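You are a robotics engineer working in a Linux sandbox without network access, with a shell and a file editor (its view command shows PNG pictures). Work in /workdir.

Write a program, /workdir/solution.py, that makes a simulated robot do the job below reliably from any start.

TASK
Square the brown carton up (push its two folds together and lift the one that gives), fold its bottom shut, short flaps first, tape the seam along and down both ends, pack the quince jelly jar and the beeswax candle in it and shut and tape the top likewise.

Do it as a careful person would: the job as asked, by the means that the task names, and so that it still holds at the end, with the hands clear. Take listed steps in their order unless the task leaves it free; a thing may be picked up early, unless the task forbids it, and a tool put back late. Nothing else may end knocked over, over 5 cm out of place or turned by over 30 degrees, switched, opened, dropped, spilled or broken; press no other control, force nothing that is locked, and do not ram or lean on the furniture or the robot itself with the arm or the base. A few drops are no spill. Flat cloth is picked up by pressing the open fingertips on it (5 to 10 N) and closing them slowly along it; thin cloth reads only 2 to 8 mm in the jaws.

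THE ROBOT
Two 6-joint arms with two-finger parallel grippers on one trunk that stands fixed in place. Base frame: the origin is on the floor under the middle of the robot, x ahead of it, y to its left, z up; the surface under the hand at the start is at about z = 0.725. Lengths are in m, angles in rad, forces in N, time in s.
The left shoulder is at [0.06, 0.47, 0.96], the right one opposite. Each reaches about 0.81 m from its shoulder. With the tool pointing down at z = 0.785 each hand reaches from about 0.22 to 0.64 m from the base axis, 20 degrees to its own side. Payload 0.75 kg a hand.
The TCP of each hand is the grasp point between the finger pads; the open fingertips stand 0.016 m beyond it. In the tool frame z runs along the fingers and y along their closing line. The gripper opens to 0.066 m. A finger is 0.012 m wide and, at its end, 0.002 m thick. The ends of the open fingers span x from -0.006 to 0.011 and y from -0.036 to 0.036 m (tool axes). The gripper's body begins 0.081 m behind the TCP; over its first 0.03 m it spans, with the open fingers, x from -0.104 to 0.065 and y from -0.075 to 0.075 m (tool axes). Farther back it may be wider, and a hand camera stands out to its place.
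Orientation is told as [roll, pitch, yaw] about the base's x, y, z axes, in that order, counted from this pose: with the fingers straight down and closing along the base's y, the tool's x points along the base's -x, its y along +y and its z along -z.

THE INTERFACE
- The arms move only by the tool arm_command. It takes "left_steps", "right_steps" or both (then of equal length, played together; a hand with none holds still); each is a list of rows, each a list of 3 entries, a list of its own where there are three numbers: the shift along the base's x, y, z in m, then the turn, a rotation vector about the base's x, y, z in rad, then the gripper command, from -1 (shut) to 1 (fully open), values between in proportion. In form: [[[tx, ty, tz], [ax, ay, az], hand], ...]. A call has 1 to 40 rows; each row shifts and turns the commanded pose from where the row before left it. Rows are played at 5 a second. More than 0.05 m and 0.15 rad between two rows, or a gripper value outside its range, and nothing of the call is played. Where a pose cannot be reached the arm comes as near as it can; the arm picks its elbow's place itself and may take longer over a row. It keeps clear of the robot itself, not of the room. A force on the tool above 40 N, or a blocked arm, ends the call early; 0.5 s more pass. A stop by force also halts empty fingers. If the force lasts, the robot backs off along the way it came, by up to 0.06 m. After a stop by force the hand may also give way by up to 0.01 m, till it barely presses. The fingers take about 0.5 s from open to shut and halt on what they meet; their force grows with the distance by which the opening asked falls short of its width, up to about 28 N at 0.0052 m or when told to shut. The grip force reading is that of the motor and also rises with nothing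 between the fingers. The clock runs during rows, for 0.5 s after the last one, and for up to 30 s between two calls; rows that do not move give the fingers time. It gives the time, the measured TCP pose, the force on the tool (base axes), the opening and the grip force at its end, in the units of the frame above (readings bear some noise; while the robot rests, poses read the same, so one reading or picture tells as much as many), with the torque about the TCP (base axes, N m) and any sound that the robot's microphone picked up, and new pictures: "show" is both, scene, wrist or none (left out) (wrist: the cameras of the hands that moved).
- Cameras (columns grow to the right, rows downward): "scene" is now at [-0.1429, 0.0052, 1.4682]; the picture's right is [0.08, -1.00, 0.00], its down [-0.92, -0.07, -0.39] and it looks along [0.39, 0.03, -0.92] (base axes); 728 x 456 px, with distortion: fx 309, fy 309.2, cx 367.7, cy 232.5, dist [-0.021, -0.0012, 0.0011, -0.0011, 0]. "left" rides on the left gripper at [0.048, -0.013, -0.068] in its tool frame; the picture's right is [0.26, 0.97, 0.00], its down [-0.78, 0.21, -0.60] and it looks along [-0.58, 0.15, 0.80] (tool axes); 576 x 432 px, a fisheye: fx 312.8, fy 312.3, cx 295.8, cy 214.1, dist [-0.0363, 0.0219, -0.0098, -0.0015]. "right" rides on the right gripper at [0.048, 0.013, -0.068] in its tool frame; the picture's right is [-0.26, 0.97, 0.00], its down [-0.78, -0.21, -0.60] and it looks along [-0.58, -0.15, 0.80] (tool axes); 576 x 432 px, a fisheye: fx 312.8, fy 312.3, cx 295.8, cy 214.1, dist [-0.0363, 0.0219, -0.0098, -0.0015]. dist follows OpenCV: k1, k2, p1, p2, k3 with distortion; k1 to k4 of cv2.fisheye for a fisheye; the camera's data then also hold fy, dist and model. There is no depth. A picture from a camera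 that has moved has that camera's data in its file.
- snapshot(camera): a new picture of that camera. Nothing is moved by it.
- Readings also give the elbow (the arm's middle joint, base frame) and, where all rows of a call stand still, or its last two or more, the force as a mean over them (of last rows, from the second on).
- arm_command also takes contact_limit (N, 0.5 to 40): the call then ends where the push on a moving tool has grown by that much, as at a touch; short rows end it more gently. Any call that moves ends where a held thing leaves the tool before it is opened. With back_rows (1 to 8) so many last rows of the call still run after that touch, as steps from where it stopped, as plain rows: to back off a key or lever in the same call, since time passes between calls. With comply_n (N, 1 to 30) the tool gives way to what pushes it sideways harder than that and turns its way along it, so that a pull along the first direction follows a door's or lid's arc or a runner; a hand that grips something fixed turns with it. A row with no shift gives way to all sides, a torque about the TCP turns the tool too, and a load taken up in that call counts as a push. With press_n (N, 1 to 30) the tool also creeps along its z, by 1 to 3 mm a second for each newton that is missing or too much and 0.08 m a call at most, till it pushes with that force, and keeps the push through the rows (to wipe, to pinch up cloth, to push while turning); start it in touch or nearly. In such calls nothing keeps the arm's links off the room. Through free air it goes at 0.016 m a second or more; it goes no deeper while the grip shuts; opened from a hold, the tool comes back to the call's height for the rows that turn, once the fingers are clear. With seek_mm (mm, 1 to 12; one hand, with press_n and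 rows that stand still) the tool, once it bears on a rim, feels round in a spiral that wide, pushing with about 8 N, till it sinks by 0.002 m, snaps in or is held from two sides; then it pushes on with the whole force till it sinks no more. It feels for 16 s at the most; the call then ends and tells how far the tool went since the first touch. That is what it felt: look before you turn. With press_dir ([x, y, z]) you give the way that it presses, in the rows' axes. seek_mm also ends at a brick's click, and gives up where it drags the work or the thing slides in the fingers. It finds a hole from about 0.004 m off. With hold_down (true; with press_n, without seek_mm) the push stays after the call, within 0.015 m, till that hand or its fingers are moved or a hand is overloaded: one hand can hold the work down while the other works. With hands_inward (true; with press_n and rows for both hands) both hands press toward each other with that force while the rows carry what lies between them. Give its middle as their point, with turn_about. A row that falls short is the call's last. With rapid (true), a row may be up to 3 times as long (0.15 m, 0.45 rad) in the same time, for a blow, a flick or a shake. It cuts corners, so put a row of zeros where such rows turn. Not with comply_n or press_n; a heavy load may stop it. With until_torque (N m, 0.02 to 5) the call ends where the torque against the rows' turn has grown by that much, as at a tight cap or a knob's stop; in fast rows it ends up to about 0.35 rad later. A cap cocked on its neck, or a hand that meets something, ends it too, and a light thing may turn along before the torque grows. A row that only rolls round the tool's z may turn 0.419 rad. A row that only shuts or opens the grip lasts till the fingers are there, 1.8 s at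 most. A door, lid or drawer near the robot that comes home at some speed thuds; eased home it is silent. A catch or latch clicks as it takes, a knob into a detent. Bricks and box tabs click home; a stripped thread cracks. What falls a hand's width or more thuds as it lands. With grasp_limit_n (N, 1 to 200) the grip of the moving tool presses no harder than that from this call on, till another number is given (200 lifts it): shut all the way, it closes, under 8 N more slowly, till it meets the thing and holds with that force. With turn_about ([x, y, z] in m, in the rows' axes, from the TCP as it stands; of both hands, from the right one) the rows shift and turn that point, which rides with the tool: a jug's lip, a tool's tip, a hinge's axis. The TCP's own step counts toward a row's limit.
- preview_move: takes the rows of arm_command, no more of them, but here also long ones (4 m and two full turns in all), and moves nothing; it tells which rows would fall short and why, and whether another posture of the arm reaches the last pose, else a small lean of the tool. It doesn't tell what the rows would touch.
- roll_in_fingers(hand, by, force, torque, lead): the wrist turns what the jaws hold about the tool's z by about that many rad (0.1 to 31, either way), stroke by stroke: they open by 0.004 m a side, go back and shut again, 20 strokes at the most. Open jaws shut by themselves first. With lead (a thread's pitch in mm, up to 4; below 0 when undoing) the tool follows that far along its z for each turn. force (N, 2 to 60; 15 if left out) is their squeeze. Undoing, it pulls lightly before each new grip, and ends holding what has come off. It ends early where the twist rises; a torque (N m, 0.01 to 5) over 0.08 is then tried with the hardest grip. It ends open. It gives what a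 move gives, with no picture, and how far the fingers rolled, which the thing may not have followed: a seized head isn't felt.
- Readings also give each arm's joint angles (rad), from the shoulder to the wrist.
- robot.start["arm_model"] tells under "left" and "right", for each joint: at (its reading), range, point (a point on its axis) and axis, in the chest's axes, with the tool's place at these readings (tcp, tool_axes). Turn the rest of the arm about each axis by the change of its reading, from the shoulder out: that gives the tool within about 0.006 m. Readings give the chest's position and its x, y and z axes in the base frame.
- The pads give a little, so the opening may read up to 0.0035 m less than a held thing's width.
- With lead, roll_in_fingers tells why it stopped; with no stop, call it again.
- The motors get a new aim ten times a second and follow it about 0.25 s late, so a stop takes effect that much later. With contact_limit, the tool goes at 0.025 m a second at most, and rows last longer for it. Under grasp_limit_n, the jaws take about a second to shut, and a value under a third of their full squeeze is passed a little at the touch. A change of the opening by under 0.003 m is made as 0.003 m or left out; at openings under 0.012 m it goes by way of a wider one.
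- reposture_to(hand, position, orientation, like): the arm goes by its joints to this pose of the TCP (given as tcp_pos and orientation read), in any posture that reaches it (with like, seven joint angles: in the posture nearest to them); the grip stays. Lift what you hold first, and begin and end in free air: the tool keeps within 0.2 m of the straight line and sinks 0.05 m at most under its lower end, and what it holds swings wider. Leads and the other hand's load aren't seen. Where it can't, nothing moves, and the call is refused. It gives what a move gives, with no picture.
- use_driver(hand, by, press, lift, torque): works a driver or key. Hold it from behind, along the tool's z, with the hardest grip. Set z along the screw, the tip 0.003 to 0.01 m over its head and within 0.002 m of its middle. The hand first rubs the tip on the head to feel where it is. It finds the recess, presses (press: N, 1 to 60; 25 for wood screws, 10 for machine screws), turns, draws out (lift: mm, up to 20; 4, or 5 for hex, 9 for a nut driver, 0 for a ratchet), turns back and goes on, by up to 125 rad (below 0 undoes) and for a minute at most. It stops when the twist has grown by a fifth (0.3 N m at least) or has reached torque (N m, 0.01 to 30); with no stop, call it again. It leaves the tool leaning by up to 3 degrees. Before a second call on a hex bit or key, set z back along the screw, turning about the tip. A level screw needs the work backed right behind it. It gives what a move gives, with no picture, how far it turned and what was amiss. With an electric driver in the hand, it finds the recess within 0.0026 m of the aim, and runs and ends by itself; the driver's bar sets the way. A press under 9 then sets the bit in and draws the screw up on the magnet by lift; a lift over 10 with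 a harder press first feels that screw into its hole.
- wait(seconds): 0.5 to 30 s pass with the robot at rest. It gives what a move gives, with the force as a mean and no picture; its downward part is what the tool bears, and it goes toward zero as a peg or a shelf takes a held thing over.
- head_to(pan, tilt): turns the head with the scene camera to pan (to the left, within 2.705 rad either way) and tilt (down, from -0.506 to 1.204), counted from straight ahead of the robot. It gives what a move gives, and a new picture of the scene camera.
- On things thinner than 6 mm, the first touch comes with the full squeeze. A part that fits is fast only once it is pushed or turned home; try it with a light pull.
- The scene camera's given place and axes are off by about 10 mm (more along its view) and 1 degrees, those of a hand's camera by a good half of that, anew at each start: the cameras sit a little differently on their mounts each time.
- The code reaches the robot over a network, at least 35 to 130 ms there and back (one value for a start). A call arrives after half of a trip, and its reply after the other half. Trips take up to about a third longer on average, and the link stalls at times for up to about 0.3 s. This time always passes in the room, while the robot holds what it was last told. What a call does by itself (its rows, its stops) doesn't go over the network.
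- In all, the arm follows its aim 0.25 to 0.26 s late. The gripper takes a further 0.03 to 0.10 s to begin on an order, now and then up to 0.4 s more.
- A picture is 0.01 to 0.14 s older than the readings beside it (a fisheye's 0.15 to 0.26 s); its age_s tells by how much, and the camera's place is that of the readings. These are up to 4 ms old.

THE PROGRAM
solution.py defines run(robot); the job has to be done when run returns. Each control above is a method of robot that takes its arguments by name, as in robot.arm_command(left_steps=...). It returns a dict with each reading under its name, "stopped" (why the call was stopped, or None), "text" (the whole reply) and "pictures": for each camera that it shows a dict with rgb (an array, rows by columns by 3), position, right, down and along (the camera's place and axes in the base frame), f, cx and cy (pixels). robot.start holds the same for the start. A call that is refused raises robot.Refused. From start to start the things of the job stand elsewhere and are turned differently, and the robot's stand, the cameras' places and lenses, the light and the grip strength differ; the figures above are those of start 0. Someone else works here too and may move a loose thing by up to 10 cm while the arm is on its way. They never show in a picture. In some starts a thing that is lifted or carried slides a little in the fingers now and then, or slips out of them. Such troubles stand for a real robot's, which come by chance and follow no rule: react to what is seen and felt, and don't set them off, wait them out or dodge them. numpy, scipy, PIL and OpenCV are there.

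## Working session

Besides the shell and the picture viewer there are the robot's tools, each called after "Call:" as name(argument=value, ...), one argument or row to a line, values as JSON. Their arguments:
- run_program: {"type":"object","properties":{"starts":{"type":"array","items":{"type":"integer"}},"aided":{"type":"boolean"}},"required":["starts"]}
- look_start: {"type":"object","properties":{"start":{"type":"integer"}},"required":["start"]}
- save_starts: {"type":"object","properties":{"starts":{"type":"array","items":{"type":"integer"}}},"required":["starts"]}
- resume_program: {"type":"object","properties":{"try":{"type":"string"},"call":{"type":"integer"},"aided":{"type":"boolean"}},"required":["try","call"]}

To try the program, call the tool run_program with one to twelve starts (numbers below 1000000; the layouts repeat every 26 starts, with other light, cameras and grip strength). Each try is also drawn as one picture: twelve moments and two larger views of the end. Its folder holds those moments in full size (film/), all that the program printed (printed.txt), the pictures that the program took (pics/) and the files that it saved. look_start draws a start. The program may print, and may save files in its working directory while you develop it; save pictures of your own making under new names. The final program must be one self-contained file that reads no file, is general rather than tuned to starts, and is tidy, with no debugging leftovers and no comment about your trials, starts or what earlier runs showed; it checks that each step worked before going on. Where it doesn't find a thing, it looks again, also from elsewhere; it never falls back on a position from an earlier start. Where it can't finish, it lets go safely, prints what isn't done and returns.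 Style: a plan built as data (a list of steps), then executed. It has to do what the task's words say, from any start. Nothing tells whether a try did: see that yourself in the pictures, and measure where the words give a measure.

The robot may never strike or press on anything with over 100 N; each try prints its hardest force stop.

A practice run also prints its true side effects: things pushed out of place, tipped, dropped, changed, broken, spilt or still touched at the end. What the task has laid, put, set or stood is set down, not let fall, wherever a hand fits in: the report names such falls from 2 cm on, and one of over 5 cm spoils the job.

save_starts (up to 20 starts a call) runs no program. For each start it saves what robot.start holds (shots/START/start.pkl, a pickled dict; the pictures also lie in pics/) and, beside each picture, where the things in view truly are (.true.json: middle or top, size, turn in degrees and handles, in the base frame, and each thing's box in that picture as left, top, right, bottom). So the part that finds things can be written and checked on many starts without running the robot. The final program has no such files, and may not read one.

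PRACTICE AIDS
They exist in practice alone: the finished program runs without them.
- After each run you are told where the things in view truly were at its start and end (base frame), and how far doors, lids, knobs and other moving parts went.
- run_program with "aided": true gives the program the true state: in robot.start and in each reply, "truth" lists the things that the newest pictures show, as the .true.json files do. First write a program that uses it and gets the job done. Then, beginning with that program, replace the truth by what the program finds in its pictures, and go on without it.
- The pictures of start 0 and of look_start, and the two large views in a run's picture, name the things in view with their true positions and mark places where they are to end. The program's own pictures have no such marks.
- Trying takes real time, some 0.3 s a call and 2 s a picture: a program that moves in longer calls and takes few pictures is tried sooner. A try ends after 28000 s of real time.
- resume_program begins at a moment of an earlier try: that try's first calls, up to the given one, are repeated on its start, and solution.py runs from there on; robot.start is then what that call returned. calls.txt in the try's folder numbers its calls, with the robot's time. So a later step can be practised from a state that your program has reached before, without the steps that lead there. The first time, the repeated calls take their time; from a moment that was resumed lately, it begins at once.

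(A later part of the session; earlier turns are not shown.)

```bash
cd /workdir/dev; cat eye3.py eye4.py; cat dbg.py dbg2.py res.py calls.py mk.sh p.sh
```

```text
class Rod:
    """A round rod or, with a higher power, a boxy one, along the last of its axes. colours: of its side and its ends."""

    def __init__(self, centre, size, colours, axes=np.eye(3), power=2):
        self.centre, self.half, self.colours, self.axes, self.power = np.array(centre), np.array(size) / 2, colours, axes, power
        turn = np.linspace(0, 2 * np.pi, int(np.clip(size[0] * 500, 14, 48)), endpoint=False) + .1
        ring = np.c_[np.cos(turn), np.sin(turn), 0 * turn]
        self.ring = ring / np.linalg.norm(ring, power, axis=1, keepdims=True) * self.half @ axes.T
        self.end, self.along = self.half[2] * axes[:, 2], np.linspace(-.9, .9, 2 + int(size[2] / .007))[:, None]

    def holds(self, points):
        q = np.abs((points - self.centre) @ self.axes) / (self.half - .0008)
        return (np.linalg.norm(q[..., :2], self.power, axis=-1) < 1) & (q[..., 2] < 1)

    def edges(self, eye):
        """Points of the rims and of the outline seen from the eye, and their tangents."""
        way = np.cross(self.axes[:, 2], eye - self.centre) @ self.axes * self.half
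        outline = np.sign(way) * np.abs(way) ** (1 / (self.power - 1))
        outline = outline / np.linalg.norm(outline, self.power) * self.half @ self.axes.T
        round_ = np.roll(self.ring, 1, 0) - np.roll(self.ring, -1, 0)
        points = [self.ring + self.end, self.ring - self.end, self.along * self.end + outline, self.along * self.end - outline]
        tangents = np.vstack([round_, round_, np.tile(self.end, (2 * len(self.along), 1))])
        return self.centre + np.vstack(points), tangents / np.linalg.norm(tangents, axis=1, keepdims=True)

    def patches(self):
        sides = [(self.ring[::2, None] + half * self.end).reshape(-1, 3) for half in np.array_split(.8 * self.along, 2)]
        ends = np.vstack([k * self.ring[::2] + end * self.end for k in (.5, .82) for end in (-1, 1)])
        return [(self.centre + points, self.colours[i // 2]) for i, points in enumerate(sides + [ends]) if self.colours[i // 2]]


def unhidden(points, eye, rods):
    rays = (eye - points) / np.linalg.norm(eye - points, axis=1, keepdims=True)
    path = points + np.arange(0, .16, .002)[:, None, None] * rays
    return ~np.any([rod.holds(path).any(0) for rod in rods], 0)


def rods_scorer(scene, rods, pose, row, hiders=(), strict=False):
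    """Scores rows of parameters by the edges and colours that are in view at this one. pose gives their origins and axes.
    If strict, no colour may be wanting."""
    origin, axes = (a[0] for a in pose(np.array([row])))

    def in_view(points):
        return unhidden(points, eye, rods) & unhidden(origin + points @ axes.T, scene.place, [*hiders, BOARD_ROD])
    eye = (scene.place - origin) @ axes
    points, tangents = (np.vstack(a) for a in zip(*[rod.edges(eye) for rod in rods]))
    points, tangents = (a[in_view(points)] for a in (points, tangents))
    patches = [(spots[seen], colour) for rod in rods for spots, colour in rod.patches() for seen in [in_view(spots)] if seen.sum() > 2]

    def score(rows, level, hidden_worth=.4):
        origin, axes = pose(rows)
        origin, axes = origin[:, None], axes.transpose(0, 2, 1)
        edge, hidden = scene.edginess(origin + points @ axes, tangents @ axes, level)
        hues = np.array([scene.hue(colour, origin + spots @ axes) for spots, colour in patches])
        return ((edge + hidden_worth * hidden).mean(1) + 1.5 * hues.mean(0)) * (ramp(hues.min(0), 0, .6) if strict else 1)
    return score


BOARD_ROD = Rod([(BOARD[0] + BOARD[1]) / 2, 0, BOARD[3] - .005], [BOARD[1] - BOARD[0], 2 * BOARD[2], .01], (None, None), power=40)
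GUN_ROLL = np.array([-.1055, .059, -.001])
GUN = [Rod(GUN_ROLL, [.105, .105, .049], ('orange', 'orange')),
       Rod(GUN_ROLL, [.072, .072, .052], (None, 'green')),
       Rod([0, 0, 0], [.024, .024, .052], (None, 'black')),
       Rod([-.231, .033, 0], [.034, .02, .125], ('green', 'green'), Ry(np.pi / 2), 4)]
ITEMS = {JAR: [Rod([0, 0, .0535], [.047, .047, .024], ('orange', 'orange')),
               Rod([0, 0, .021], [.047, .047, .042], (None, None)),
               Rod([0, 0, .027], [.048, .048, .027], ('pale', None))],
         CANDLE: [Rod([0, 0, .0275], [.046, .046, .055], ('orange', 'orange'))]}


def on_level(z):
    """Makes poses of rows of x, y and yaw."""
    return lambda rows: (np.c_[rows[:, :2], np.full(len(rows), z)], Rot.from_rotvec(rows[:, 2:] * Z).as_matrix())


def circle(radius, count=16):
    return radius * np.array([heading(a) for a in np.arange(count) * 2 * np.pi / count])


def find_gun(scene):
    """The gun that lies on the table, and how well it fits."""
    pose, spots = on_level(TABLE + .029), grid(np.arange(.2, .7, .006), np.arange(-.62, .1, .006), [TABLE + .054])
    core, roll = (scene.hue(c, spots[:, None] + circle(r)) for c, r in (('green', .026), ('orange', .044)))
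    middle = spots[(core + roll).argmax()]

    def about_roll(rows):
        origin, axes = pose(rows)
        return origin - axes @ (GUN_ROLL * [1, 1, 0]), axes
    rows = grid(middle[:1], middle[1:2], rad(np.arange(-180, 180, 10)))
    row = rows[rods_scorer(scene, GUN, about_roll, rows[18])(rows, 2).argmax()]
    score = rods_scorer(scene, GUN, about_roll, row)
    row = climb(score, row, [.005, .005, .09], (2, 1, 1, 0, 0, 0, 0), 80)
    return Spot(about_roll(row[None])[0][0] + Rz(row[2]) @ GUN_MASS, row[2]), score(row[None], 0, 0)[0]


def find_held_gun(scene, roller, axes, grip, hiders):
    """The gun's roller and axes near the given ones, and how well they fit. grip: where in it the hand holds it."""
    spread = np.array([.006, .0035, .005, .06, .12, .07])
    pivot = axes.T @ (grip - roller)

    def pose(rows):
        turned = axes @ Rot.from_rotvec(rows[:, 3:]).as_matrix()
        return grip + rows[:, :3] @ axes.T - turned @ pivot, turned

    def fit(row, share, levels):
        score = rods_scorer(scene, GUN, pose, row, hiders)
        row = climb(lambda rows, level: score(rows, level) - .02 * ((rows / spread) ** 2).sum(1), row, share * spread, levels)
        return score(row[None], 0)[0], row
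    row = max((fit(np.r_[0, 0, 0, 0, swivel, 0], .8, (2, 2, 1, 1, 1, 0)) for swivel in (-.14, 0, .14)), key=lambda fit: fit[0])[1]
    quality, row = fit(row, .3, (1, 0, 0, 0, 0, 0, 0))
    return tuple(a[0] for a in pose(row[None])), quality


def find_item(scene, name, around=(.45, .27), reach=.26):
    """A thing that stands on the tray or on the table, and how well it fits."""
    def scorer(row, z):
        return rods_scorer(scene, ITEMS[name], on_level(z), row, strict=True)

    def fit(row):
        z = TRAY if scene.hue('green', np.r_[row[:2], TRAY] + circle(.035)[None])[0] > .25 else TABLE
        score = scorer(row, z)
        row = climb(score, row, [.004, .004, 0], (1, 1, 0, 0, 0), 64)
        return Spot(np.r_[row[:2], z]), score(row[None], 0, 0)[0]
    shifts = np.arange(-reach, reach, .006)
    tried = grid(around[0] + shifts, around[1] + shifts, [0])
    return max(map(fit, peaks(tried, scorer(np.r_[around[:2], 0], TRAY)(tried, 1), [.02, .02, 1], 5)), key=lambda fit: fit[1])


WORKING_GAZE, OTHER_GAZES = (0., .95), ((.4, 1.15), (-.4, 1.15))
ENOUGH = {'carton': 1.27, 'tape gun': 2.2, JAR: 2.7, CANDLE: 2.7}


class Eyes:
    def __init__(self, arms):
        self.arms, self.mount = arms, np.zeros(6)

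    def gaze(self, pan, tilt):
        return self.arms.note(self.arms.robot.head_to(pan=pan, tilt=tilt))['pictures']['scene']

    def calibrate(self):
        self.mount = camera_mount([self.gaze(*gaze) for gaze in ((.6, 1.2), (-.6, 1.2), (0., 1.2), WORKING_GAZE)])

    def scene(self, camera='scene'):
        picture = self.arms.note(self.arms.robot.snapshot(camera=camera))['pictures'][camera]
        return Scene(picture, self.mount * (camera == 'scene'))

    def search(self, name, finder):
        """What the finder sees well enough, if need be with the head turned elsewhere."""
        found, quality = finder(self.scene())
        if quality < ENOUGH[name]:
            print('   not seen', name, 'q %.2f' % quality)  #D
            others = [finder(Scene(self.gaze(*gaze), self.mount)) for gaze in OTHER_GAZES]
            found, quality = max(others, key=lambda fit: fit[1])
            self.gaze(*WORKING_GAZE)
        self.report(name, found, quality)  #D
        demand(quality >= ENOUGH[name], f'the {name} is not to be seen')
        return found

    def carton(self, priors):
        return self.search('carton', lambda scene: max((find_carton(scene, prior) for prior in priors), key=lambda fit: fit[1]))

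    def carton_stayed(self, carton, within=.009):
        found, quality = find_carton(self.scene(), carton, rigid=True)
        if self.arms.now: self.arms.state()  #D
        print('   stayed? %.0f mm q %.2f' % (found.off(carton) * 1e3, quality))  #D
        return found.off(carton) < within and quality > 1.05

    def gun(self):
        return self.search('tape gun', find_gun)

    def gun_stayed(self, gun):
        found, quality = find_gun(self.scene())
        print('   gun stayed? %.0f mm q %.2f' % (found.off(gun) * 1e3, quality))  #D
        return found.off(gun) < .008 and quality > ENOUGH['tape gun']

    def held_gun(self, roller, axes, grip, box):
        """The gun's roller and axes; the given ones, if too little of it shows."""
        hider = Rod(box.top - .085 * Z, [LONG + 2 * CARD, WIDE + 2 * CARD, .17], (None, None), Rz(box.yaw), 40)
        seen, quality = find_held_gun(self.scene(), roller, axes, grip, [hider])
        self.report('held', (seen, (roller, axes)), quality)  #D
        return seen if quality > 1.6 else (roller, axes)

    def item(self, name):
        return self.search(name, lambda scene: find_item(scene, name))

    def item_under_hand(self, name, item):
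        found, quality = find_item(self.scene('left'), name, item.p, .04)
        print('   under hand q %.2f' % quality, np.round((found.p - item.p) * 1e3))  #D
        return found.off(item) < .02 and quality > 2.5

    def clutter(self):
        """Points of the table that other things take up, and those of them that tall things do."""
        scene, spots = self.scene(), grid(np.arange(.22, .8, .006), np.arange(-.45, .55, .006), [TABLE])
        specks = spots[:, None] + circle(.003, 4)
        tray = spots[(scene.hue('green', specks + .012 * Z) > .7) & (spots[:, 1] > 0)]
        tall = [spots[scene.hue('white', specks) > .7], X[None]]
        gun, quality = find_gun(scene)
        if quality > ENOUGH['tape gun']:
            tall += [gun.point(point)[None] for rod in GUN for point in rod.edges(Y + Z)[0]]
        for name in ITEMS:
            item, quality = find_item(scene, name)
            if quality > ENOUGH[name]:
                tall.append(item.p + circle(.025))
        return np.vstack(tall + [tray])[:, :2], np.vstack(tall)[:, :2]

    def bare_pieces(self, box):
        """How many pieces of the strip are wanting on the seam and at the top of the near end."""
        scene = self.scene()
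        seam = [box.top + (k - 5.5) * CELL * box.u + CARD / 2 * Z for k in range(12)]
        spots = np.array(seam + [box.top - (LONG / 2 + CARD) * box.u - down * Z for down in (.008, .023)])[:, None]
        on, beside = (scene.project(spots + np.outer([-aside, aside], box.d)) for aside in (.01, .043))
        orange = scene.warm + scene.light / 2200
        print('   tape', pixels(orange, on).mean(1).round(2), pixels(orange, beside).mean(1).round(2))  #D
        return int((pixels(orange, on).mean(1) < np.median(pixels(orange, beside)) + .075).sum())
import pickle, copy, traceback
STATES, MOCK, OPT = {}, False, globals().get('OPT', {})
def _pack(v):
    if isinstance(v, Way): return ('__way', v.p.copy(), v.R.copy(), v.wrench.copy(), v.grip)
    if type(v).__name__ == 'Carton': return ('__carton', {n: getattr(v, n) for n in ('stance', 'x', 'y', 'yaw', 'angle', 'flaps', 'taped')})
    if type(v).__name__ == 'Spot': return ('__spot', v.p.copy(), v.yaw)
    if type(v) is dict: return {k: _pack(x) for k, x in v.items()}
    if type(v) is list: return [_pack(x) for x in v]
    return copy.deepcopy(v)
def _unpack(v):
    if isinstance(v, tuple) and v and isinstance(v[0], str):
        if v[0] == '__way': return Way(v[1], v[2], v[3][:3], v[4], v[3][3:])
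        if v[0] == '__carton': return Carton(**v[1])
        if v[0] == '__spot': return Spot(v[1], v[2])
    if type(v) is dict: return {k: _unpack(x) for k, x in v.items()}
    if type(v) is list: return [_unpack(x) for x in v]
    return v
np.set_printoptions(precision=3, suppress=True, linewidth=200)
_demand = demand
def demand(c, why):
    if not c and MOCK and 'reach' not in why and 'flip' not in why: return
    _demand(c, why)
_Arms = Arms
class Arms(_Arms):
    job = None
    def __init__(s, robot):
        global MOCK
        MOCK = getattr(robot._r, 'mock', 0) is True
        s.T = {}; s.now = {}; s.sounds = []; super().__init__(robot); s.note(robot.start)
    def note(s, r):
        if r.get('truth'):
            s.now = {t['name'].replace('brown carton ', ''): t for t in r['truth']}; s.T.update(s.now)
        for l in r.get('text', '').split('\n'):
            if 'out of reach' in l: print('   !!!', l[:200])
        if r.get('heard') and set(str(r['heard']).replace(',', ' ').split()) - {'rip', 'snap'}: print('   ))', r['heard'])
        if r.get('stopped'): print('   STOP', r['stopped'][:110])
        super().note(r)
        if s.job is not None and 'left_tcp_pos' in r:
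            STATES[round(s.last['clock'], 1)] = dict(arms=_pack({k: v for k, v in s.__dict__.items() if k not in ('robot', 'last', 'now', 'job', 'T')}), index=s.index,
                job=_pack({k: v for k, v in s.job.__dict__.items() if k not in ('arms', 'eyes')}), mount=getattr(s.job.eyes, 'mount', None))
        return r
    def world(s, **kw):
        if MOCK: s.robot._r.world(**kw)
    def show(s, tag, *hs):
        for h in hs or HANDS:
            a, g = s.at(h), s.goal[h]
            print(tag, h[0], 't', s.last['clock'], *([np.degrees(np.delete(s.last[h + '_joint angles'], 2)).round()] if MOCK else []), 'p', a.p, 'e', np.round((a.p - g.p) * 1000), np.round(np.degrees(rvec(a.R @ g.R.T))), 'F', s.last[h + '_ft_force'], 'op', s.opening(h))
    def snap(s, c='scene', say=True):
        r = s.note(s.robot.snapshot(camera=c))
        if say and r.get('truth'): s.state()
        return r['pictures'][c]
    def state(s):
        T = s.now; g = lambda n: ('%.0f' % (T[n]['now'] + 0.01)) if n in T else '?'
        w = [T[n]['now'] for n in ('left wall', 'right wall') if n in T] + [180 - T[n]['now'] for n in ('back wall',) if n in T]
        o = ['wall', '%.0f' % w[0] if w else '?']
        for e in ('bottom', 'top'): o += [e[0] + '[' + ' '.join(g(f'{k} {e} flap') for k in ('left', 'right', 'front', 'back')) + ']']
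        for n, t in T.items():
            if n == 'brown carton' or (('jar' in n or 'candle' in n) and t['centre'][1] < .2): o.append(f"{n[-3:]} {t['centre']} y{t['yaw']} t{t['tilt']}")
            elif 'tape' in n and 'gun' not in n: o.append(str(t))
        print('   TRUE', *o)
def restore(job, setbacks):
    a = job.arms; a.index = 0
    if 'RESUME' in globals():
        S = pickle.loads(RESUME); a.__dict__.update(_unpack(S['arms'])); job.__dict__.update(_unpack(S['job'])); job.eyes.mount = S['mount']; a.index = S['index']
        if MOCK: a.robot._r.pose = {h: (a.order[h].p, a.order[h].R) for h in HANDS}
    a.job = job; a.index = OPT.get('start', a.index)
    if OPT.get('recover'):
        job.recover(); a.index -= PLAN[a.index].back
    if 'pre' in OPT: exec(OPT['pre'], globals(), {'job': job})
    return a.index
def mark(job, index, setbacks):
    a = job.arms; a.index = index; a.wait(.5); name = PLAN[index].action.__name__ if index < len(PLAN) else 'end'
    STATES[round(a.last['clock'], 1)]['before'] = name
    print('==== STEP', index, name, 't', a.last['clock'])
    return index == OPT.get('stop')
def setback(job, trouble, setbacks):
    print('   at t', job.arms.last['clock'], ' '.join(f'{f.name}:{f.lineno}' for f in traceback.extract_tb(trouble.__traceback__)[1:]))
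    if not MOCK: job.arms.snap()
    return MOCK or sum(setbacks.values()) >= OPT.get('setbacks', 6)
def true_carton(T):
    exs = [s * np.array(T[n]['axis']) for n, s in (('front bottom flap', -1), ('back bottom flap', 1), ('front top flap', 1), ('back top flap', -1)) if n in T]
    eys = [-np.array(T[n]['axis']) for n in ('left wall', 'back wall', 'right wall') if n in T]
    w = [T[n]['now'] for n in ('left wall', 'right wall') if n in T] + [180 - T[n]['now'] for n in ('back wall',) if n in T]
    if not exs or not eys or 'brown carton' not in T: return None
    ex = unit(np.mean(exs, 0)); ey = np.mean(eys, 0); ey = unit(ey - ex * (ey @ ex)); ez = np.cross(ex, ey); th = rad(w[0])
    d = np.cos(th) * ex + np.sin(th) * ez; c = np.array(T['brown carton']['centre']) + .0018 * ez + .0645 * d
    u = ex if ex[1] < 0 else -ex
    if abs(ez[2]) > .99: return Carton('lying', c[0], c[1], np.arctan2(u[1], u[0]), np.arccos(u @ (d if d[2] > 0 else -d)))
    if abs(ey[2]) > .99: return Carton('inverted' if ey[2] < 0 else 'upright', c[0], c[1], np.arctan2(u[1], u[0]), np.arccos(u @ (d if d @ np.cross(Z, u) > 0 else -d)))
def _report(s, name, f, q):
    T = s.arms.now; e = ''
    if name == 'carton':
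        c = true_carton(T)
        if c: e = ('STANCE ' + c.stance if c.stance != f.stance else '') + 'err ' + str(np.r_[(f.x - c.x) * 1e3, (f.y - c.y) * 1e3, np.degrees([f.yaw - c.yaw, f.angle - c.angle])].round())
        print('   seen carton', f.stance, f.c[:2], 'yaw %.0f angle %.0f' % (np.degrees(f.yaw), np.degrees(f.angle)), np.degrees(f.flaps[1:]).round(), 'q %.2f' % q, e)
        if T: s.arms.state()
    elif name == 'held':
        (o1, A1), (o0, A0) = f
        if 'green tape gun' in T:
            g = T['green tape gun']; d = unit(np.array(g['centre']) - g['handles'][0]); z = unit(np.cross(d, -s.arms.at('right').R[:, 1])); x = rot(-z * np.arcsin(.185)) @ d
            o = np.array(g['handles'][0]) + .237 * x - .0275 * np.cross(z, x) + .0055 * z; e = 'err ' + str(np.round(((o1 if q > 1.6 else o0) - o) @ A1 * 1e3))
        print('   held q %.2f' % q, 'change', np.round((o1 - o0) @ A0 * 1e3), np.degrees(rvec(A0.T @ A1)).round(), e)
    elif name == 'tape gun':
        if 'green tape gun' in T:
            g = T['green tape gun']; e = 'err %s %.0f tilt %s' % (np.round((f.point(np.array([-.234, .034, 0])) - g['handles'][0]) * 1e3), np.degrees(f.yaw) - g['yaw'], g['tilt'])
        print('   seen gun', f.p, 'yaw %.0f q %.2f' % (np.degrees(f.yaw), q), e)
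    else:
        if name in T: e = 'err %s tilt %s' % (np.round((f.p - T[name]['centre'])[:2] * 1e3), T[name]['tilt'])
        print('   seen', name, f.p, 'q %.2f' % q, e)
Eyes.report = _report
"""python3 res.py RUN [INDEX|cCALL] -> ord.py with the state before that step (its first time); without, lists the steps"""
import sys, pickle, glob
run = glob.glob('/workdir/runs/' + sys.argv[1] + '*')[0]
calls = [(int(l.split()[0]), float(l.split()[1]), l.split()[3]) for l in open(run + '/calls.txt') if l.split()[0].isdigit()]
S = pickle.load(open(run + '/states.pkl', 'rb'))
def call_at(t): return min((c for c in calls if c[2] == 'wait'), key=lambda c: abs(c[1] - t))[0]
if len(sys.argv) < 3:
    print([(v['index'], v['before'], t, call_at(t)) for t, v in S.items() if 'before' in v]); sys.exit()
if sys.argv[2][0] == 'c': n = int(sys.argv[2][1:]); t = [c[1] for c in calls if c[0] == n][0]; k = min(S, key=lambda x: abs(x - t))
else: k = [t for t, v in S.items() if 'before' in v and v['index'] == int(sys.argv[2])][int(sys.argv[3]) if len(sys.argv) > 3 else 0]; n = call_at(k)
print('try', run.split('/')[-1], 'call', n, 't', k); open('/workdir/dev/ord.py', 'w').write('RESUME = %r\n' % pickle.dumps(S[k]))
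"""python3 calls.py RUN t0 t1 [hand]"""
import sys, pickle, glob, numpy as np
np.set_printoptions(precision=3, suppress=True, linewidth=220)
L = pickle.load(open(glob.glob('/workdir/runs/' + sys.argv[1] + '*')[0] + '/log.pkl', 'rb')); h = sys.argv[4] if len(sys.argv) > 4 else 'right'
for n, kw, r in L:
    if 'clock' in r and float(sys.argv[2]) <= r['clock'] <= float(sys.argv[3]):
        print(r['clock'], n[:4], len(kw.get(h + '_steps', [])), {k: v for k, v in kw.items() if 'steps' not in k and k != 'camera'}, np.array(r[h + '_tcp_pos']), np.degrees(np.delete(r[h + '_joint angles'], 2)).round(), 'F', r[h + '_ft_force'], 'op', r[h + '_opening'], r[h + '_grasp_force'], r.get('heard') or '', (r.get('stopped') or '')[:60])
#!/bin/bash
# [OPT='{"stop":3}'] ./mk.sh [ord.py] [mock] [final]
cd /workdir/dev; pre=""; eye=eye4.py; out=../solution.py
for a in "$@"; do case $a in mock) eye=truth.py; out=/workdir/dev/mocked.py;; final) final=1;; *) pre="$pre $a";; esac; done
if [ -n "$final" ]; then cat head.py kin.py arms.py model.py eye1.py eye2.py eye3.py eye4.py job[1-6].py | grep -v '#D$' > $out; exit; fi
(cat head.py $pre; echo "OPT = ${OPT:-dict()}"; cat kin.py arms.py dbg.py model.py eye1.py eye2.py eye3.py $eye dbg2.py job[1-6].py logwrap.py) > $out
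#!/bin/bash
# p.sh RUN [pattern] : printed output, shortened
f=$(ls -d /workdir/runs/$1* | head -1); g=$f/log.txt; [ -f $g ] || g=$f/printed.txt; cat $g | sed 's/  */ /g; s/np.float64//g' | cut -c1-${W:-150} | grep -E "${2:-.}"
```

```bash
cd /workdir/dev; W=170 ./p.sh 087_start21 | sed -n '/STEP 4 /,$p' | head -170
```

```text
==== STEP 4 fold_long t 203.4
 TRUE wall 87 b[119 119 -1 -1] t[0 0 1 1] ton [0.35, -0.114, 0.841] y-40.0 t90
 stayed? 6 mm q 1.86
crease right 10 0.048 5.0
crease right 19 0.046 6
crease right 31 0.044 6
crease right 43 0.042 6
crease right 58 0.042 6
crease right 73 0.044 6
one l t 222.0 p [0.452 0.001 0.916] e [ 6. 6. -1.] [0. 0. 1.] F [5.5, -2.0, -0.9] op 0.0
one r t 222.0 p [ 0.377 -0.085 0.912] e [-1. -2. 3.] [-1. 0. -0.] F [-3.0, -3.4, 20.2] op 0.0
crease left -3 0.052 5.0
crease left 0 0.052 7.5
crease left 1 0.051 10.0
crease left 15 0.049 12.5
crease left 25 0.046 11.5
crease left 29 0.045 10.5
crease left 56 0.056 13.0
crease left 68 0.079 12.0
two l t 237.8 p [ 0.393 -0.058 0.931] e [-16. -13. 24.] [-3. -1. -2.] F [-5.3, 4.8, 22.7] op 0.0
two r t 237.8 p [ 0.378 -0.085 0.912] e [ 0. -1. 3.] [-0. 0. -1.] F [0.3, -1.0, 17.3] op 0.0
 seen carton inverted [ 0.423 -0.039] yaw -43 angle 87 [103. 53. 53.] q 2.04 err [ 1. -1. 0. 0.]
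 TRUE wall 87 b[104 104 54 45] t[? ? -0 ?] ton [0.375, -0.084, 0.841] y-43.0 t90
==== STEP 5 hold_shut t 254.1
 TRUE wall 87 b[104 104 54 45] t[0 ? -0 2] ton [0.375, -0.084, 0.841] y-43.0 t90
 stayed? 1 mm q 1.79
hold l t 270.3 p [0.369 0.009 0.912] e [-6. 3. 1.] [ 2. 1. -0.] F [0.5, -1.1, 10.7] op 0.0366
 TRUE wall 87 b[104 103 91 86] t[0 ? -0 2] ton [0.374, -0.083, 0.842] y-43.0 t90
 stayed? 2 mm q 1.83
==== STEP 6 take_gun t 271.9
 seen gun [ 0.366 -0.296 0.754] yaw -16 q 3.67 err [ 1. -2. 0.] 1 tilt 0
 gun stayed? 0 mm q 3.64
grip r t 287.7 p [ 0.29 -0.287 0.746] e [-1. -1. -1.] [-0. 0. -0.] F [-0.8, -0.4, 3.1] op 0.0223
 held q 2.73 change [20. 7. -6.] [-1. 3. 2.] err [-1. -0. -2.]
==== STEP 7 tape_far_end t 302.1
 held q 2.81 change [-1. 6. -5.] [-0. 1. 1.] err [-0. 1. -2.]
 held q 2.75 change [ 0. -1. -1.] [ 0. 0. -0.] err [-1. -1. -4.]
press -96 -2 -35 F -5 -3 op 0.0231 r
press -96 -1 -35 F -7 -4 op 0.0231 r
press -93 -1 -35 F -6 -2 op 0.0235 r
 held q 3.13 change [ 7. 26. 5.] [-2. -2. 7.] err [ 2. -0. -0.]
harder 9
harder 11
harder 13
rolled -85 -9 -3 F -7 -7 op 0.0281 r
 held q 2.68 change [ 1. -4. 7.] [-3. -1. -1.] err [-1. 4. 2.]
press -101 -3 -47 F -8 -5 op 0.0252 r
press -96 -5 -46 F -7 -3 op 0.0262 r
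press -88 -5 -46 F -8 -4 op 0.0274 r
 held q 2.93 change [ 5. 29. 16.] [-7. -4. 7.] err [ 1. -3. 14.]
harder 11
harder 13
rolled -99 -8 -1 F -8 -7 op 0.0308 rrr
 held q 2.55 change [ 7. -16. -17.] [ 3. 4. -4.] err [10. 19. -4.]
press -102 -15 -37 F -7 -5 op 0.0257 rrrr
press -92 -15 -37 F -8 -3 op 0.0275 rrrr
press -91 -14 -37 F -9 -3 op 0.0277 rrrr
 held q 2.92 change [-5. 21. 23.] [-3. -5. 4.] err [-0. -4. 13.]
rolled -104 -15 -2 F -7 -6 op 0.0303 rrrrr
 held q 2.62 change [ 2. -31. -15.] [ 2. 4. -7.] err [ 4. 11. 1.]
press -42 1 -39 F -2 2 op 0.023 rrrrrr
press -35 2 -39 F -2 1 op 0.0228 rrrrrr
press -26 2 -38 F -2 1 op 0.0223 rrrrrrs
 held q 2.80 change [ -1. -22. 20.] [ 7. -6. -5.] err [ 28. 50. -42.]
back 3 2 -29 F -2 4 op 0.0223 rrrrrrs
rolled 1 10 -5 F 1 -7 op 0.0184 rrrrrrs
 held q 2.63 change [ -3. -4. -23.] [ 0. 6. -1.] err [ 12. 21. -11.]
press -93 -19 -44 F -7 -2 op 0.0204 rrrrrrsr
press -86 -19 -43 F -9 -3 op 0.0214 rrrrrrsr
press -81 -18 -44 F -8 -4 op 0.0224 rrrrrrsr
 held q 2.95 change [-1. 35. 13.] [-3. -3. 8.] err [3. 2. 2.]
rolled -97 -19 -3 F -4 -7 op 0.0257 rrrrrrsrrr
 held q 2.78 change [ -7. -25. -9.] [ 0. 2. -6.] err [ 4. 3. -1.]
press -95 4 7 F -1 2 op 0.0179 rrrrrrsrrrr
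press -95 2 7 F 0 4 op 0.0179 rrrrrrsrrrr
 held q 2.58 change [-2. -2. 2.] [ 1. -1. -1.] err [ 5. 3. -2.]
harder 9
harder 11
harder 13
rolled -50 6 3 F -1 7 op 0.018 rrrrrrsrrrr
 held q 2.70 change [ -1. -11. -5.] [ 1. 1. -3.] err [ 6. 4. -2.]
press -105 10 3 F -0 -1 op 0.0177 rrrrrrsrrrr
press -112 11 -6 F -2 -3 op 0.0177 rrrrrrsrrrr
press -112 13 -16 F -1 -2 op 0.0177 rrrrrrsrrrr
 held q 2.64 change [-2. 2. 4.] [-0. -1. 1.] err [ 3. -1. 1.]
harder 11
harder 13
rolled -83 23 -32 F -8 -5 op 0.0204 rrrrrrsrrrrs
 held q 2.75 change [ 4. -7. 1.] [ 1. 0. -2.] err [ 4. 5. -3.]
press -90 -5 9 F 1 5 op 0.0173 rrrrrrsrrrrsr
press -90 -7 8 F 0 7 op 0.0173 rrrrrrsrrrrsr
 held q 2.54 change [1. 1. 2.] [ 0. -1. 0.] err [ 6. 4. -5.]
rolled -44 -2 3 F -2 2 op 0.0177 rrrrrrsrrrrsrrr
==== STEP 8 tape_seam t 486.8
Setback (tape the seam of the bottom): the left hand cannot reach [0.399 0.087 0.948]
 at t 486.8 tape_seam:1513 move:212 next_posture:140 allowed_postures:135 demand:300 demand:95
 TRUE wall 88 b[104 ? 91 91] t[0 ? 1 1] ton [0.375, -0.08, 0.841] y-41.0 t90
 held q 2.89 change [ 5. -13. 22.] [-0. -4. -3.] err [ 1. 4. -1.]
nose down r t 503.1 p [ 0.301 -0.275 0.895] e [-4. -3. 3.] [-0. 2. 0.] F [2.7, 2.1, -4.8] op 0.017
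 seen carton inverted [ 0.42 -0.033] yaw -41 angle 88 [103. 90. 90.] q 1.92 err [ 0. -2. 1. 1.]
 TRUE wall 88 b[104 ? 91 91] t[? ? 0 ?] ton [0.374, -0.079, 0.841] y-41.0 t90
==== STEP 5 hold_shut t 528.9
 TRUE wall 88 b[104 ? 91 91] t[0 ? 0 1] ton [0.374, -0.079, 0.841] y-41.0 t90
 stayed? 1 mm q 1.75
hold l t 544.2 p [0.361 0.01 0.911] e [-8. -1. 0.] [ 1. 1. -0.] F [0.0, -0.5, 12.6] op 0.0362
 TRUE wall 88 b[104 ? 91 91] t[0 ? -1 3] ton [0.376, -0.08, 0.841] y-41.0 t90
 stayed? 2 mm q 1.39
==== STEP 6 take_gun t 545.8
 seen gun [ 0.414 -0.307 0.754] yaw -18 q 3.63 err [ 1. -2. 0.] 1 tilt 0
 gun off home 49 mm
 gun stayed? 0 mm q 3.56
grip r t 557.8 p [ 0.336 -0.296 0.746] e [-2. -2. -1.] [-0. 1. -1.] F [-1.7, -0.8, 1.3] op 0.0221
 seen gun [ 0.368 -0.296 0.754] yaw -12 q 3.68 err [ 2. -3. 0.] 2 tilt 0
 seen gun [ 0.367 -0.297 0.754] yaw -12 q 3.68 err [ 2. -3. 0.] 2 tilt 0
 gun stayed? 0 mm q 3.61
grip r t 586.5 p [ 0.292 -0.292 0.747] e [ 0. -1. -0.] [ 0. -0. -1.] F [0.4, -0.2, 0.0] op 0.0223
 held q 2.71 change [19. 6. -8.] [-1. 3. 2.] err [-1. 0. -1.]
==== STEP 7 tape_far_end t 600.8
 held q 2.87 change [-1. 5. -6.] [0. 2. 1.] err [-1. -0. -5.]
 held q 2.78 change [ 1. 0. -1.] [ 1. -0. 0.] err [-0. 2. -5.]
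press -100 -0 -41 F -7 -3 op 0.0233 rrrrrrsrrrrsrrrsr
press -98 0 -42 F -7 -4 op 0.0235 rrrrrrsrrrrsrrrsr
press -91 -0 -42 F -8 -3 op 0.0241 rrrrrrsrrrrsrrrsr
 held q 2.97 change [ 5. 31. 14.] [-6. -4. 8.] err [ 1. -2. 2.]
harder 9
harder 11
harder 13
rolled -93 -7 -2 F -7 -6 op 0.0282 rrrrrrsrrrrsrrrsr
 held q 2.73 change [ 3. -9. -6.] [ 1. 2. -2.] err [ 0. -0. -2.]
press -102 -4 -46 F -8 -4 op 0.0253 rrrrrrsrrrrsrrrsr
press -94 -4 -46 F -8 -4 op 0.0265 rrrrrrsrrrrsrrrsr
press -89 -4 -46 F -8 -3 op 0.0275 rrrrrrsrrrrsrrrsr
 held q 2.74 change [ 1. 29. 22.] [-8. -5. 7.] err [ 0. -2. 13.]
harder 11
rolled -109 -5 -1 F -8 -5 op 0.0286 rrrrrrsrrrrsrrrsrrr
 held q 2.67 change [-15. -43. -20.] [ 4. 5. -12.] err [1. 1. 5.]
press -95 5 6 F -1 2 op 0.0207 rrrrrrsrrrrsrrrsrrrrs
press -96 2 6 F 0 6 op 0.0207 rrrrrrsrrrrsrrrsrrrrs
 held q 2.57 change [-4. -1. 2.] [ 1. -1. -1.] err [3. 0. 2.]
harder 9
harder 11
harder 13
rolled -51 7 5 F -2 6 op 0.0211 rrrrrrsrrrrsrrrsrrrrs
 held q 2.58 change [ 2. -3. -12.] [ 1. 3. -1.] err [3. 1. 2.]
press -107 10 3 F -0 -1 op 0.0207 rrrrrrsrrrrsrrrsrrrrs
press -115 12 -5 F -2 -2 op 0.0207 rrrrrrsrrrrsrrrsrrrrs
press -115 13 -14 F -2 -2 op 0.0207 rrrrrrsrrrrsrrrsrrrrs
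 held q 2.59 change [ 1. 5. -3.] [1. 0. 1.] err [ 4. 2. -2.]
harder 11
harder 13
rolled -86 23 -33 F -7 -4 op 0.0233 rrrrrrsrrrrsrrrsrrrrs
 held q 2.46 change [ 4. 4. -11.] [1. 3. 1.] err [ 3. 1. -3.]
press -91 -4 9 F -0 6 op 0.0207 rrrrrrsrrrrsrrrsrrrrsr
press -91 -5 9 F -0 7 op 0.0207 rrrrrrsrrrrsrrrsrrrrsr
 held q 2.44 change [-1. 2. 1.] [ 2. -1. 1.] err [ 3. 3. -5.]
rolled -44 -3 9 F -1 2 op 0.0207 rrrrrrsrrrrsrrrsrrrrsrrrr
==== STEP 8 tape_seam t 720.4
Setback (tape the seam of the bottom): the left hand cannot reach [0.402 0.133 0.956]
 at t 720.4 tape_seam:1513 move:212 next_posture:140 allowed_postures:135 demand:300 demand:95
 TRUE wall 89 b[105 ? 91 91] t[0 ? -0 2] ton [0.379, -0.076, 0.841] y-39.0 t90
 )) thud
 STOP stopped in row 10 (right hand): the held thing left the tool; the commanded pose is now the measured one
 seen carton inverted [ 0.42 -0.026] yaw -38 angle 89 [103. 53. 53.] q 1.97 err [-1. -1. 0. 0.]
 TRUE wall 89 b[105 ? 91 91] t[? ? -0 ?] ton [0.379, -0.076, 0.841] y-39.0 t90
==== STEP 5 hold_shut t 743.4
 TRUE wall 89 b[105 ? 91 91] t[0 ? -0 2] ton [0.379, -0.076, 0.841] y-39.0 t90
 stayed? 1 mm q 1.40
hold l t 759.0 p [0.36 0.015 0.91 ] e [-8. -0. 0.] [1. 1. 0.] F [0.4, -1.2, 11.4] op 0.0359
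 TRUE wall 89 b[105 ? 91 91] t[0 ? -0 2] ton [0.38, -0.075, 0.842] y-39.0 t90
 stayed? 4 mm q 1.30
```

```bash
cd /workdir/dev; python3 calls.py 087_start4 408 470; python3 calls.py 087_start4 408 470 left | awk 'NR%3==0'; ls ../runs/087_start4 ../runs/087_start4/pics | head -80
```

```text
409.4 arm_ 6 {} [0.317 0.015 1.132] [ 71.  12.  72. -29.  57.  20.] F [-1.2, -2.4, -5.8] op 0.0219 19.3  
410.4 wait 0 {'seconds': 0.5} [0.317 0.015 1.132] [ 71.  12.  72. -29.  57.  20.] F [-0.9, -3.2, -5.8] op 0.0219 18.8  
413.0 arm_ 10 {} [0.226 0.082 1.07 ] [ 91.  32.  64. -67.  76.  28.] F [0.0, -4.4, -4.6] op 0.0219 19.1  
415.7 arm_ 0 {} [0.227 0.082 1.07 ] [ 91.  32.  64. -67.  76.  28.] F [-0.3, -5.2, -3.8] op 0.0219 19.1  
416.7 arm_ 0 {} [0.227 0.082 1.07 ] [ 91.  32.  64. -67.  76.  28.] F [-0.1, -4.4, -4.2] op 0.0219 19.2  
417.4 arm_ 0 {} [0.227 0.082 1.07 ] [ 91.  32.  64. -67.  76.  28.] F [-0.2, -4.5, -4.7] op 0.0219 19.0  
420.2 arm_ 0 {} [0.227 0.082 1.07 ] [ 91.  32.  64. -67.  76.  28.] F [-0.4, -4.2, -4.6] op 0.0219 20.0  
421.0 arm_ 1 {} [0.227 0.082 1.07 ] [ 91.  32.  64. -67.  76.  28.] F [-0.1, -4.8, -4.6] op 0.0219 18.9  
421.8 arm_ 1 {} [0.227 0.082 1.068] [ 91.  32.  64. -67.  76.  29.] F [-1.1, 0.1, -2.5] op 0.0219 19.6  
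422.9 arm_ 1 {} [0.225 0.084 1.067] [ 92.  33.  64. -68.  77.  27.] F [0.2, -4.4, -4.0] op 0.0219 19.4  
423.7 arm_ 1 {} [0.225 0.085 1.066] [ 92.  34.  63. -69.  77.  27.] F [0.2, -3.5, -5.0] op 0.0219 18.9  
424.4 arm_ 1 {} [0.227 0.085 1.066] [ 92.  34.  63. -69.  77.  27.] F [0.0, -3.3, -4.5] op 0.0219 18.9  
426.0 arm_ 5 {} [0.227 0.084 1.044] [ 92.  34.  66. -69.  76.  30.] F [-1.5, 2.2, 1.7] op 0.0219 18.2 rip 
427.0 arm_ 2 {} [0.225 0.084 1.04 ] [ 92.  34.  67. -69.  75.  30.] F [-0.7, 0.4, 2.0] op 0.0219 19.5  
427.8 arm_ 1 {} [0.225 0.084 1.038] [ 92.  34.  67. -69.  75.  30.] F [-0.8, 0.7, 2.5] op 0.0219 19.5  
429.5 arm_ 4 {} [0.229 0.084 1.046] [ 91.  33.  66. -66.  74.  30.] F [-0.4, 0.5, -0.4] op 0.0219 18.9  
430.7 arm_ 3 {} [0.225 0.087 1.047] [ 91.  34.  64. -65.  75.  30.] F [0.4, -4.3, -0.9] op 0.0219 19.4  
431.8 arm_ 3 {} [0.217 0.091 1.048] [ 92.  35.  62. -65.  76.  30.] F [0.3, -4.7, -0.9] op 0.0219 19.9  
432.8 arm_ 2 {} [0.217 0.092 1.046] [ 92.  35.  62. -65.  76.  29.] F [-0.1, -0.3, 2.3] op 0.0222 19.7 rip 
434.0 arm_ 3 {} [0.211 0.097 1.046] [ 93.  36.  60. -65.  77.  29.] F [0.9, -3.5, 1.1] op 0.0222 20.2 rip 
435.2 arm_ 3 {} [0.205 0.102 1.046] [ 93.  38.  58. -65.  78.  28.] F [1.5, -4.5, 0.6] op 0.0222 19.6  
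436.3 arm_ 3 {} [0.198 0.107 1.046] [ 94.  39.  55. -65.  79.  28.] F [1.4, -4.5, 0.5] op 0.0222 20.0 rip 
437.3 arm_ 2 {} [0.194 0.109 1.046] [ 94.  40.  54. -64.  80.  27.] F [0.2, -5.0, 0.0] op 0.0222 19.8  
439.3 arm_ 7 {} [0.193 0.111 1.066] [ 94.  40.  50. -65.  81.  24.] F [0.1, -2.0, -5.4] op 0.0219 18.9  
440.1 arm_ 1 {} [0.193 0.112 1.068] [ 94.  40.  50. -65.  81.  24.] F [0.7, -1.7, -4.9] op 0.0216 18.7  
441.2 arm_ 3 {} [0.169 0.128 1.058] [ 97.  46.  41. -64.  84.  22.] F [1.8, -5.8, -5.4] op 0.0216 18.9  
442.5 arm_ 2 {} [0.167 0.129 1.034] [ 97.  47.  45. -67.  83.  24.] F [-0.1, 1.2, -3.2] op 0.0216 19.1  
443.3 arm_ 1 {} [0.167 0.13  1.034] [ 97.  47.  44. -67.  83.  23.] F [0.4, -5.6, -4.5] op 0.0216 18.9  
444.1 arm_ 1 {} [0.168 0.13  1.034] [ 97.  47.  44. -67.  84.  23.] F [0.2, -2.3, -4.7] op 0.0216 19.3  
445.7 arm_ 5 {} [0.197 0.117 1.027] [ 94.  45.  50. -67.  82.  24.] F [-3.7, 8.1, -3.1] op 0.0231 21.2  
446.7 arm_ 2 {} [0.2   0.114 1.028] [ 94.  43.  52. -67.  81.  25.] F [-4.6, 8.8, -3.4] op 0.0231 20.9  
447.6 arm_ 2 {} [0.208 0.108 1.029] [ 93.  42.  55. -67.  80.  26.] F [-4.0, 7.0, -4.0] op 0.0237 21.0  
450.4 arm_ 9 {} [0.197 0.116 1.028] [ 94.  36.  65. -70.  69.  21.] F [-3.6, 7.6, -4.6] op 0.0249 20.7  
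451.9 arm_ 5 {} [0.195 0.116 1.022] [ 94.  36.  67. -71.  69.  22.] F [-3.8, 2.2, -1.6] op 0.0249 20.9  
453.1 arm_ 3 {} [0.194 0.115 1.014] [ 94.  37.  68. -72.  68.  23.] F [-4.4, 0.8, -2.9] op 0.0249 21.3  
454.1 arm_ 2 {} [0.195 0.116 1.011] [ 94.  37.  68. -72.  68.  23.] F [-4.7, 1.0, -3.3] op 0.0252 21.3  
455.1 arm_ 2 {} [0.203 0.114 1.009] [ 93.  37.  68. -72.  68.  23.] F [-3.5, 0.0, -3.3] op 0.0267 21.6  
456.1 arm_ 2 {} [0.212 0.112 1.009] [ 92.  37.  68. -72.  68.  23.] F [-5.2, 0.2, -3.8] op 0.0276 20.9 snap 
457.2 arm_ 3 {} [0.212 0.112 1.006] [ 92.  37.  68. -73.  68.  23.] F [-6.2, 1.6, -0.5] op 0.0276 20.8  
458.4 arm_ 3 {} [0.211 0.112 0.998] [ 92.  38.  69. -73.  68.  23.] F [-6.0, 2.6, -1.4] op 0.0276 20.9  
459.6 arm_ 3 {} [0.211 0.112 0.99 ] [ 93.  39.  70. -74.  67.  25.] F [-5.8, 2.3, -1.4] op 0.0276 21.0  
460.6 arm_ 2 {} [0.211 0.112 0.986] [ 93.  39.  70. -74.  67.  25.] F [-5.8, 2.4, 0.0] op 0.0276 21.1  
462.9 arm_ 9 {} [0.168 0.129 0.996] [ 97.  40.  65. -72.  69.  26.] F [0.6, -4.9, -3.9] op 0.0273 21.0  
464.7 arm_ 6 {} [0.166 0.133 1.055] [ 97.  39.  56. -68.  73.  14.] F [-0.1, 1.6, -5.5] op 0.0273 21.1  
465.5 arm_ 1 {} [0.165 0.132 1.053] [ 97.  38.  57. -68.  72.  15.] F [-1.4, 5.6, -4.2] op 0.0273 21.0  
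466.3 arm_ 1 {} [0.168 0.131 1.058] [ 97.  38.  57. -69.  72.  15.] F [-1.0, 4.3, -3.2] op 0.0273 21.0  
467.8 arm_ 3 {} [0.167 0.128 1.04 ] [ 96.  33.  71. -76.  63.  18.] F [-1.7, 5.0, -5.3] op 0.0273 21.4  
468.6 arm_ 1 {} [0.168 0.127 1.04 ] [ 96.  33.  71. -76.  63.  18.] F [-0.1, 3.1, -5.8] op 0.0273 20.9  
469.4 arm_ 1 {} [0.168 0.128 1.042] [ 96.  33.  71. -76.  63.  18.] F [-1.2, 2.1, -5.0] op 0.0273 21.1  
413.0 arm_ 0 {} [0.339 0.24  1.015] [  18.    4.  105.   42.   84. -115.] F [2.6, -1.4, 0.1] op 0.0327 0.1  
417.4 arm_ 1 {} [ 0.448 -0.001  0.935] [ 38.  50.  46.  44.  78. -94.] F [5.0, -5.3, -0.5] op 0.0327 0.0  
421.8 arm_ 0 {} [ 0.429 -0.019  0.902] [ 40.  53.  46.  43.  76. -93.] F [-0.3, 0.3, 8.1] op 0.0327 0.0  
424.4 arm_ 0 {} [ 0.429 -0.019  0.902] [ 40.  53.  46.  43.  76. -93.] F [0.0, 1.2, 8.8] op 0.0327 0.0  
427.8 arm_ 0 {} [ 0.429 -0.019  0.902] [ 40.  53.  46.  43.  76. -93.] F [-1.2, -0.2, 8.0] op 0.0327 0.0  
431.8 arm_ 0 {} [ 0.429 -0.019  0.902] [ 40.  53.  46.  43.  76. -93.] F [-0.5, 0.6, 8.8] op 0.0327 0.0  
435.2 arm_ 0 {} [ 0.429 -0.019  0.902] [ 40.  53.  46.  43.  76. -93.] F [-0.5, 0.4, 9.7] op 0.0327 0.0  
439.3 arm_ 0 {} [ 0.429 -0.019  0.902] [ 40.  53.  46.  43.  76. -93.] F [0.5, -0.2, 8.6] op 0.0327 0.0  
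442.5 arm_ 0 {} [ 0.429 -0.019  0.902] [ 40.  53.  46.  43.  76. -93.] F [-0.4, 1.3, 9.5] op 0.0327 0.0  
445.7 arm_ 0 {} [ 0.429 -0.019  0.902] [ 40.  53.  46.  43.  76. -93.] F [-0.3, 0.9, 9.1] op 0.0327 0.0  
450.4 arm_ 0 {} [ 0.429 -0.019  0.901] [ 41.  53.  46.  43.  76. -93.] F [-0.3, -0.7, 8.0] op 0.033 0.0  
454.1 arm_ 0 {} [ 0.429 -0.019  0.901] [ 41.  53.  46.  43.  76. -93.] F [0.6, -1.2, 8.1] op 0.033 0.1  
457.2 arm_ 0 {} [ 0.434 -0.016  0.901] [ 40.  53.  46.  43.  76. -93.] F [1.9, -0.2, 7.1] op 0.0333 1.9  
460.6 arm_ 0 {} [ 0.434 -0.016  0.901] [ 40.  53.  46.  43.  76. -93.] F [1.9, -0.8, 7.9] op 0.0333 1.7  
465.5 arm_ 0 {} [ 0.434 -0.016  0.901] [ 40.  53.  46.  43.  76. -93.] F [1.5, 1.0, 9.1] op 0.033 1.8  
468.6 arm_ 0 {} [ 0.434 -0.016  0.901] [ 40.  53.  46.  43.  76. -93.] F [1.4, 0.7, 8.1] op 0.033 0.4  
../runs/087_start4:
calls.txt
film
film.png
log.pkl
log.txt
pics
printed.txt
solution.py
states.pkl

../runs/087_start4/pics:
000_left.json
000_left.png
000_right.json
000_right.png
000_scene.json
000_scene.png
005_scene.json
005_scene.png
006_scene.json
006_scene.png
007_scene.json
007_scene.png
008_scene.json
008_scene.png
009_scene.json
009_scene.png
011_scene.json
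011_scene.png
014_scene.json
014_scene.png
026_scene.json
026_scene.png
027_scene.json
027_scene.png
029_scene.json
029_scene.png
051_scene.json
051_scene.png
052_scene.json
052_scene.png
054_scene.json
054_scene.png
067_scene.json
067_scene.png
068_scene.json
068_scene.png
070_scene.json
070_scene.png
089_scene.json
089_scene.png
097_scene.json
097_scene.png
100_scene.json
100_scene.png
107_scene.json
107_scene.png
109_scene.json
109_scene.png
126_scene.json
126_scene.png
129_scene.json
129_scene.png
142_scene.json
142_scene.png
145_scene.json
145_scene.png
170_scene.json
170_scene.png
173_scene.json
173_scene.png
179_scene.json
179_scene.png
181_scene.json
181_scene.png
183_scene.json
183_scene.png
196_scene.json
196_scene.png
```

```bash
cd /workdir/dev; awk '$2>400 && $2<470 && $4=="snapshot"' ../runs/087_start4/calls.txt; cat mont.py; awk '$2>295 && $2<400 && $4=="snapshot"' ../runs/087_start21/calls.txt
```

```text
247 421.8 s snapshot
254 427.8 s snapshot
266 441.3 s snapshot
273 447.7 s snapshot
288 466.4 s snapshot
import sys
from PIL import Image, ImageDraw
def mont(files, cols=3, scale=1.0, out='/workdir/v/a.png', crop=None, rot=False):
    ims=[Image.open(f).convert('RGB') for f in files]
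    if rot: ims=[i.rotate(180) if 'scene' not in f else i for i,f in zip(ims,files)]
    if crop: ims=[i.crop(crop) for i in ims]
    ims=[i.resize((int(i.width*scale),int(i.height*scale)),Image.LANCZOS) for i in ims]
    w=max(i.width for i in ims); h=max(i.height for i in ims)
    W=Image.new('RGB',(w*min(cols,len(ims)),h*((len(ims)+cols-1)//cols)))
    for k,(i,f) in enumerate(zip(ims,files)):
        ImageDraw.Draw(i).text((3,3),f.split('/')[-1],fill=(0,255,255))
        W.paste(i,((k%cols)*w,(k//cols)*h))
    W.save(out)
if __name__=='__main__':
    import argparse
    a=argparse.ArgumentParser(); a.add_argument('files',nargs='+'); a.add_argument('-c',type=int,default=3); a.add_argument('-s',type=float,default=1); a.add_argument('-o',default='/workdir/v/a.png'); a.add_argument('-k'); a.add_argument('-r',action='store_true')
    a=a.parse_args(); mont(a.files,a.c,a.s,a.o,tuple(map(int,a.k.split(','))) if a.k else None,a.r)
157 300.7 s snapshot
160 303.8 s snapshot
165 307.9 s snapshot
173 316.2 s snapshot
185 330.6 s snapshot
192 338.3 s snapshot
206 355.1 s snapshot
214 363.6 s snapshot
224 375.1 s snapshot
231 383.3 s snapshot
240 396.4 s snapshot
```

```bash
cd /workdir/dev; P=../runs/087_start4/pics; python3 mont.py $P/247_scene.png $P/254_scene.png $P/266_scene.png $P/273_scene.png $P/288_scene.png -c 2 -s 2.2 -k 180,110,540,380
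```

```text
Traceback (most recent call last):
  File "/workdir/dev/mont.py", line 17, in <module>
    a=a.parse_args(); mont(a.files,a.c,a.s,a.o,tuple(map(int,a.k.split(','))) if a.k else None,a.r)
                      ~~~~^^^^^^^^^^^^^^^^^^^^^^^^^^^^^^^^^^^^^^^^^^^^^^^^^^^^^^^^^^^^^^^^^^^^^^^^^
  File "/workdir/dev/mont.py", line 4, in mont
    ims=[Image.open(f).convert('RGB') for f in files]
         ~~~~~~~~~~^^^
FileNotFoundError: [Errno 2] No such file or directory: '../runs/087_start4/pics/254_scene.png'
```

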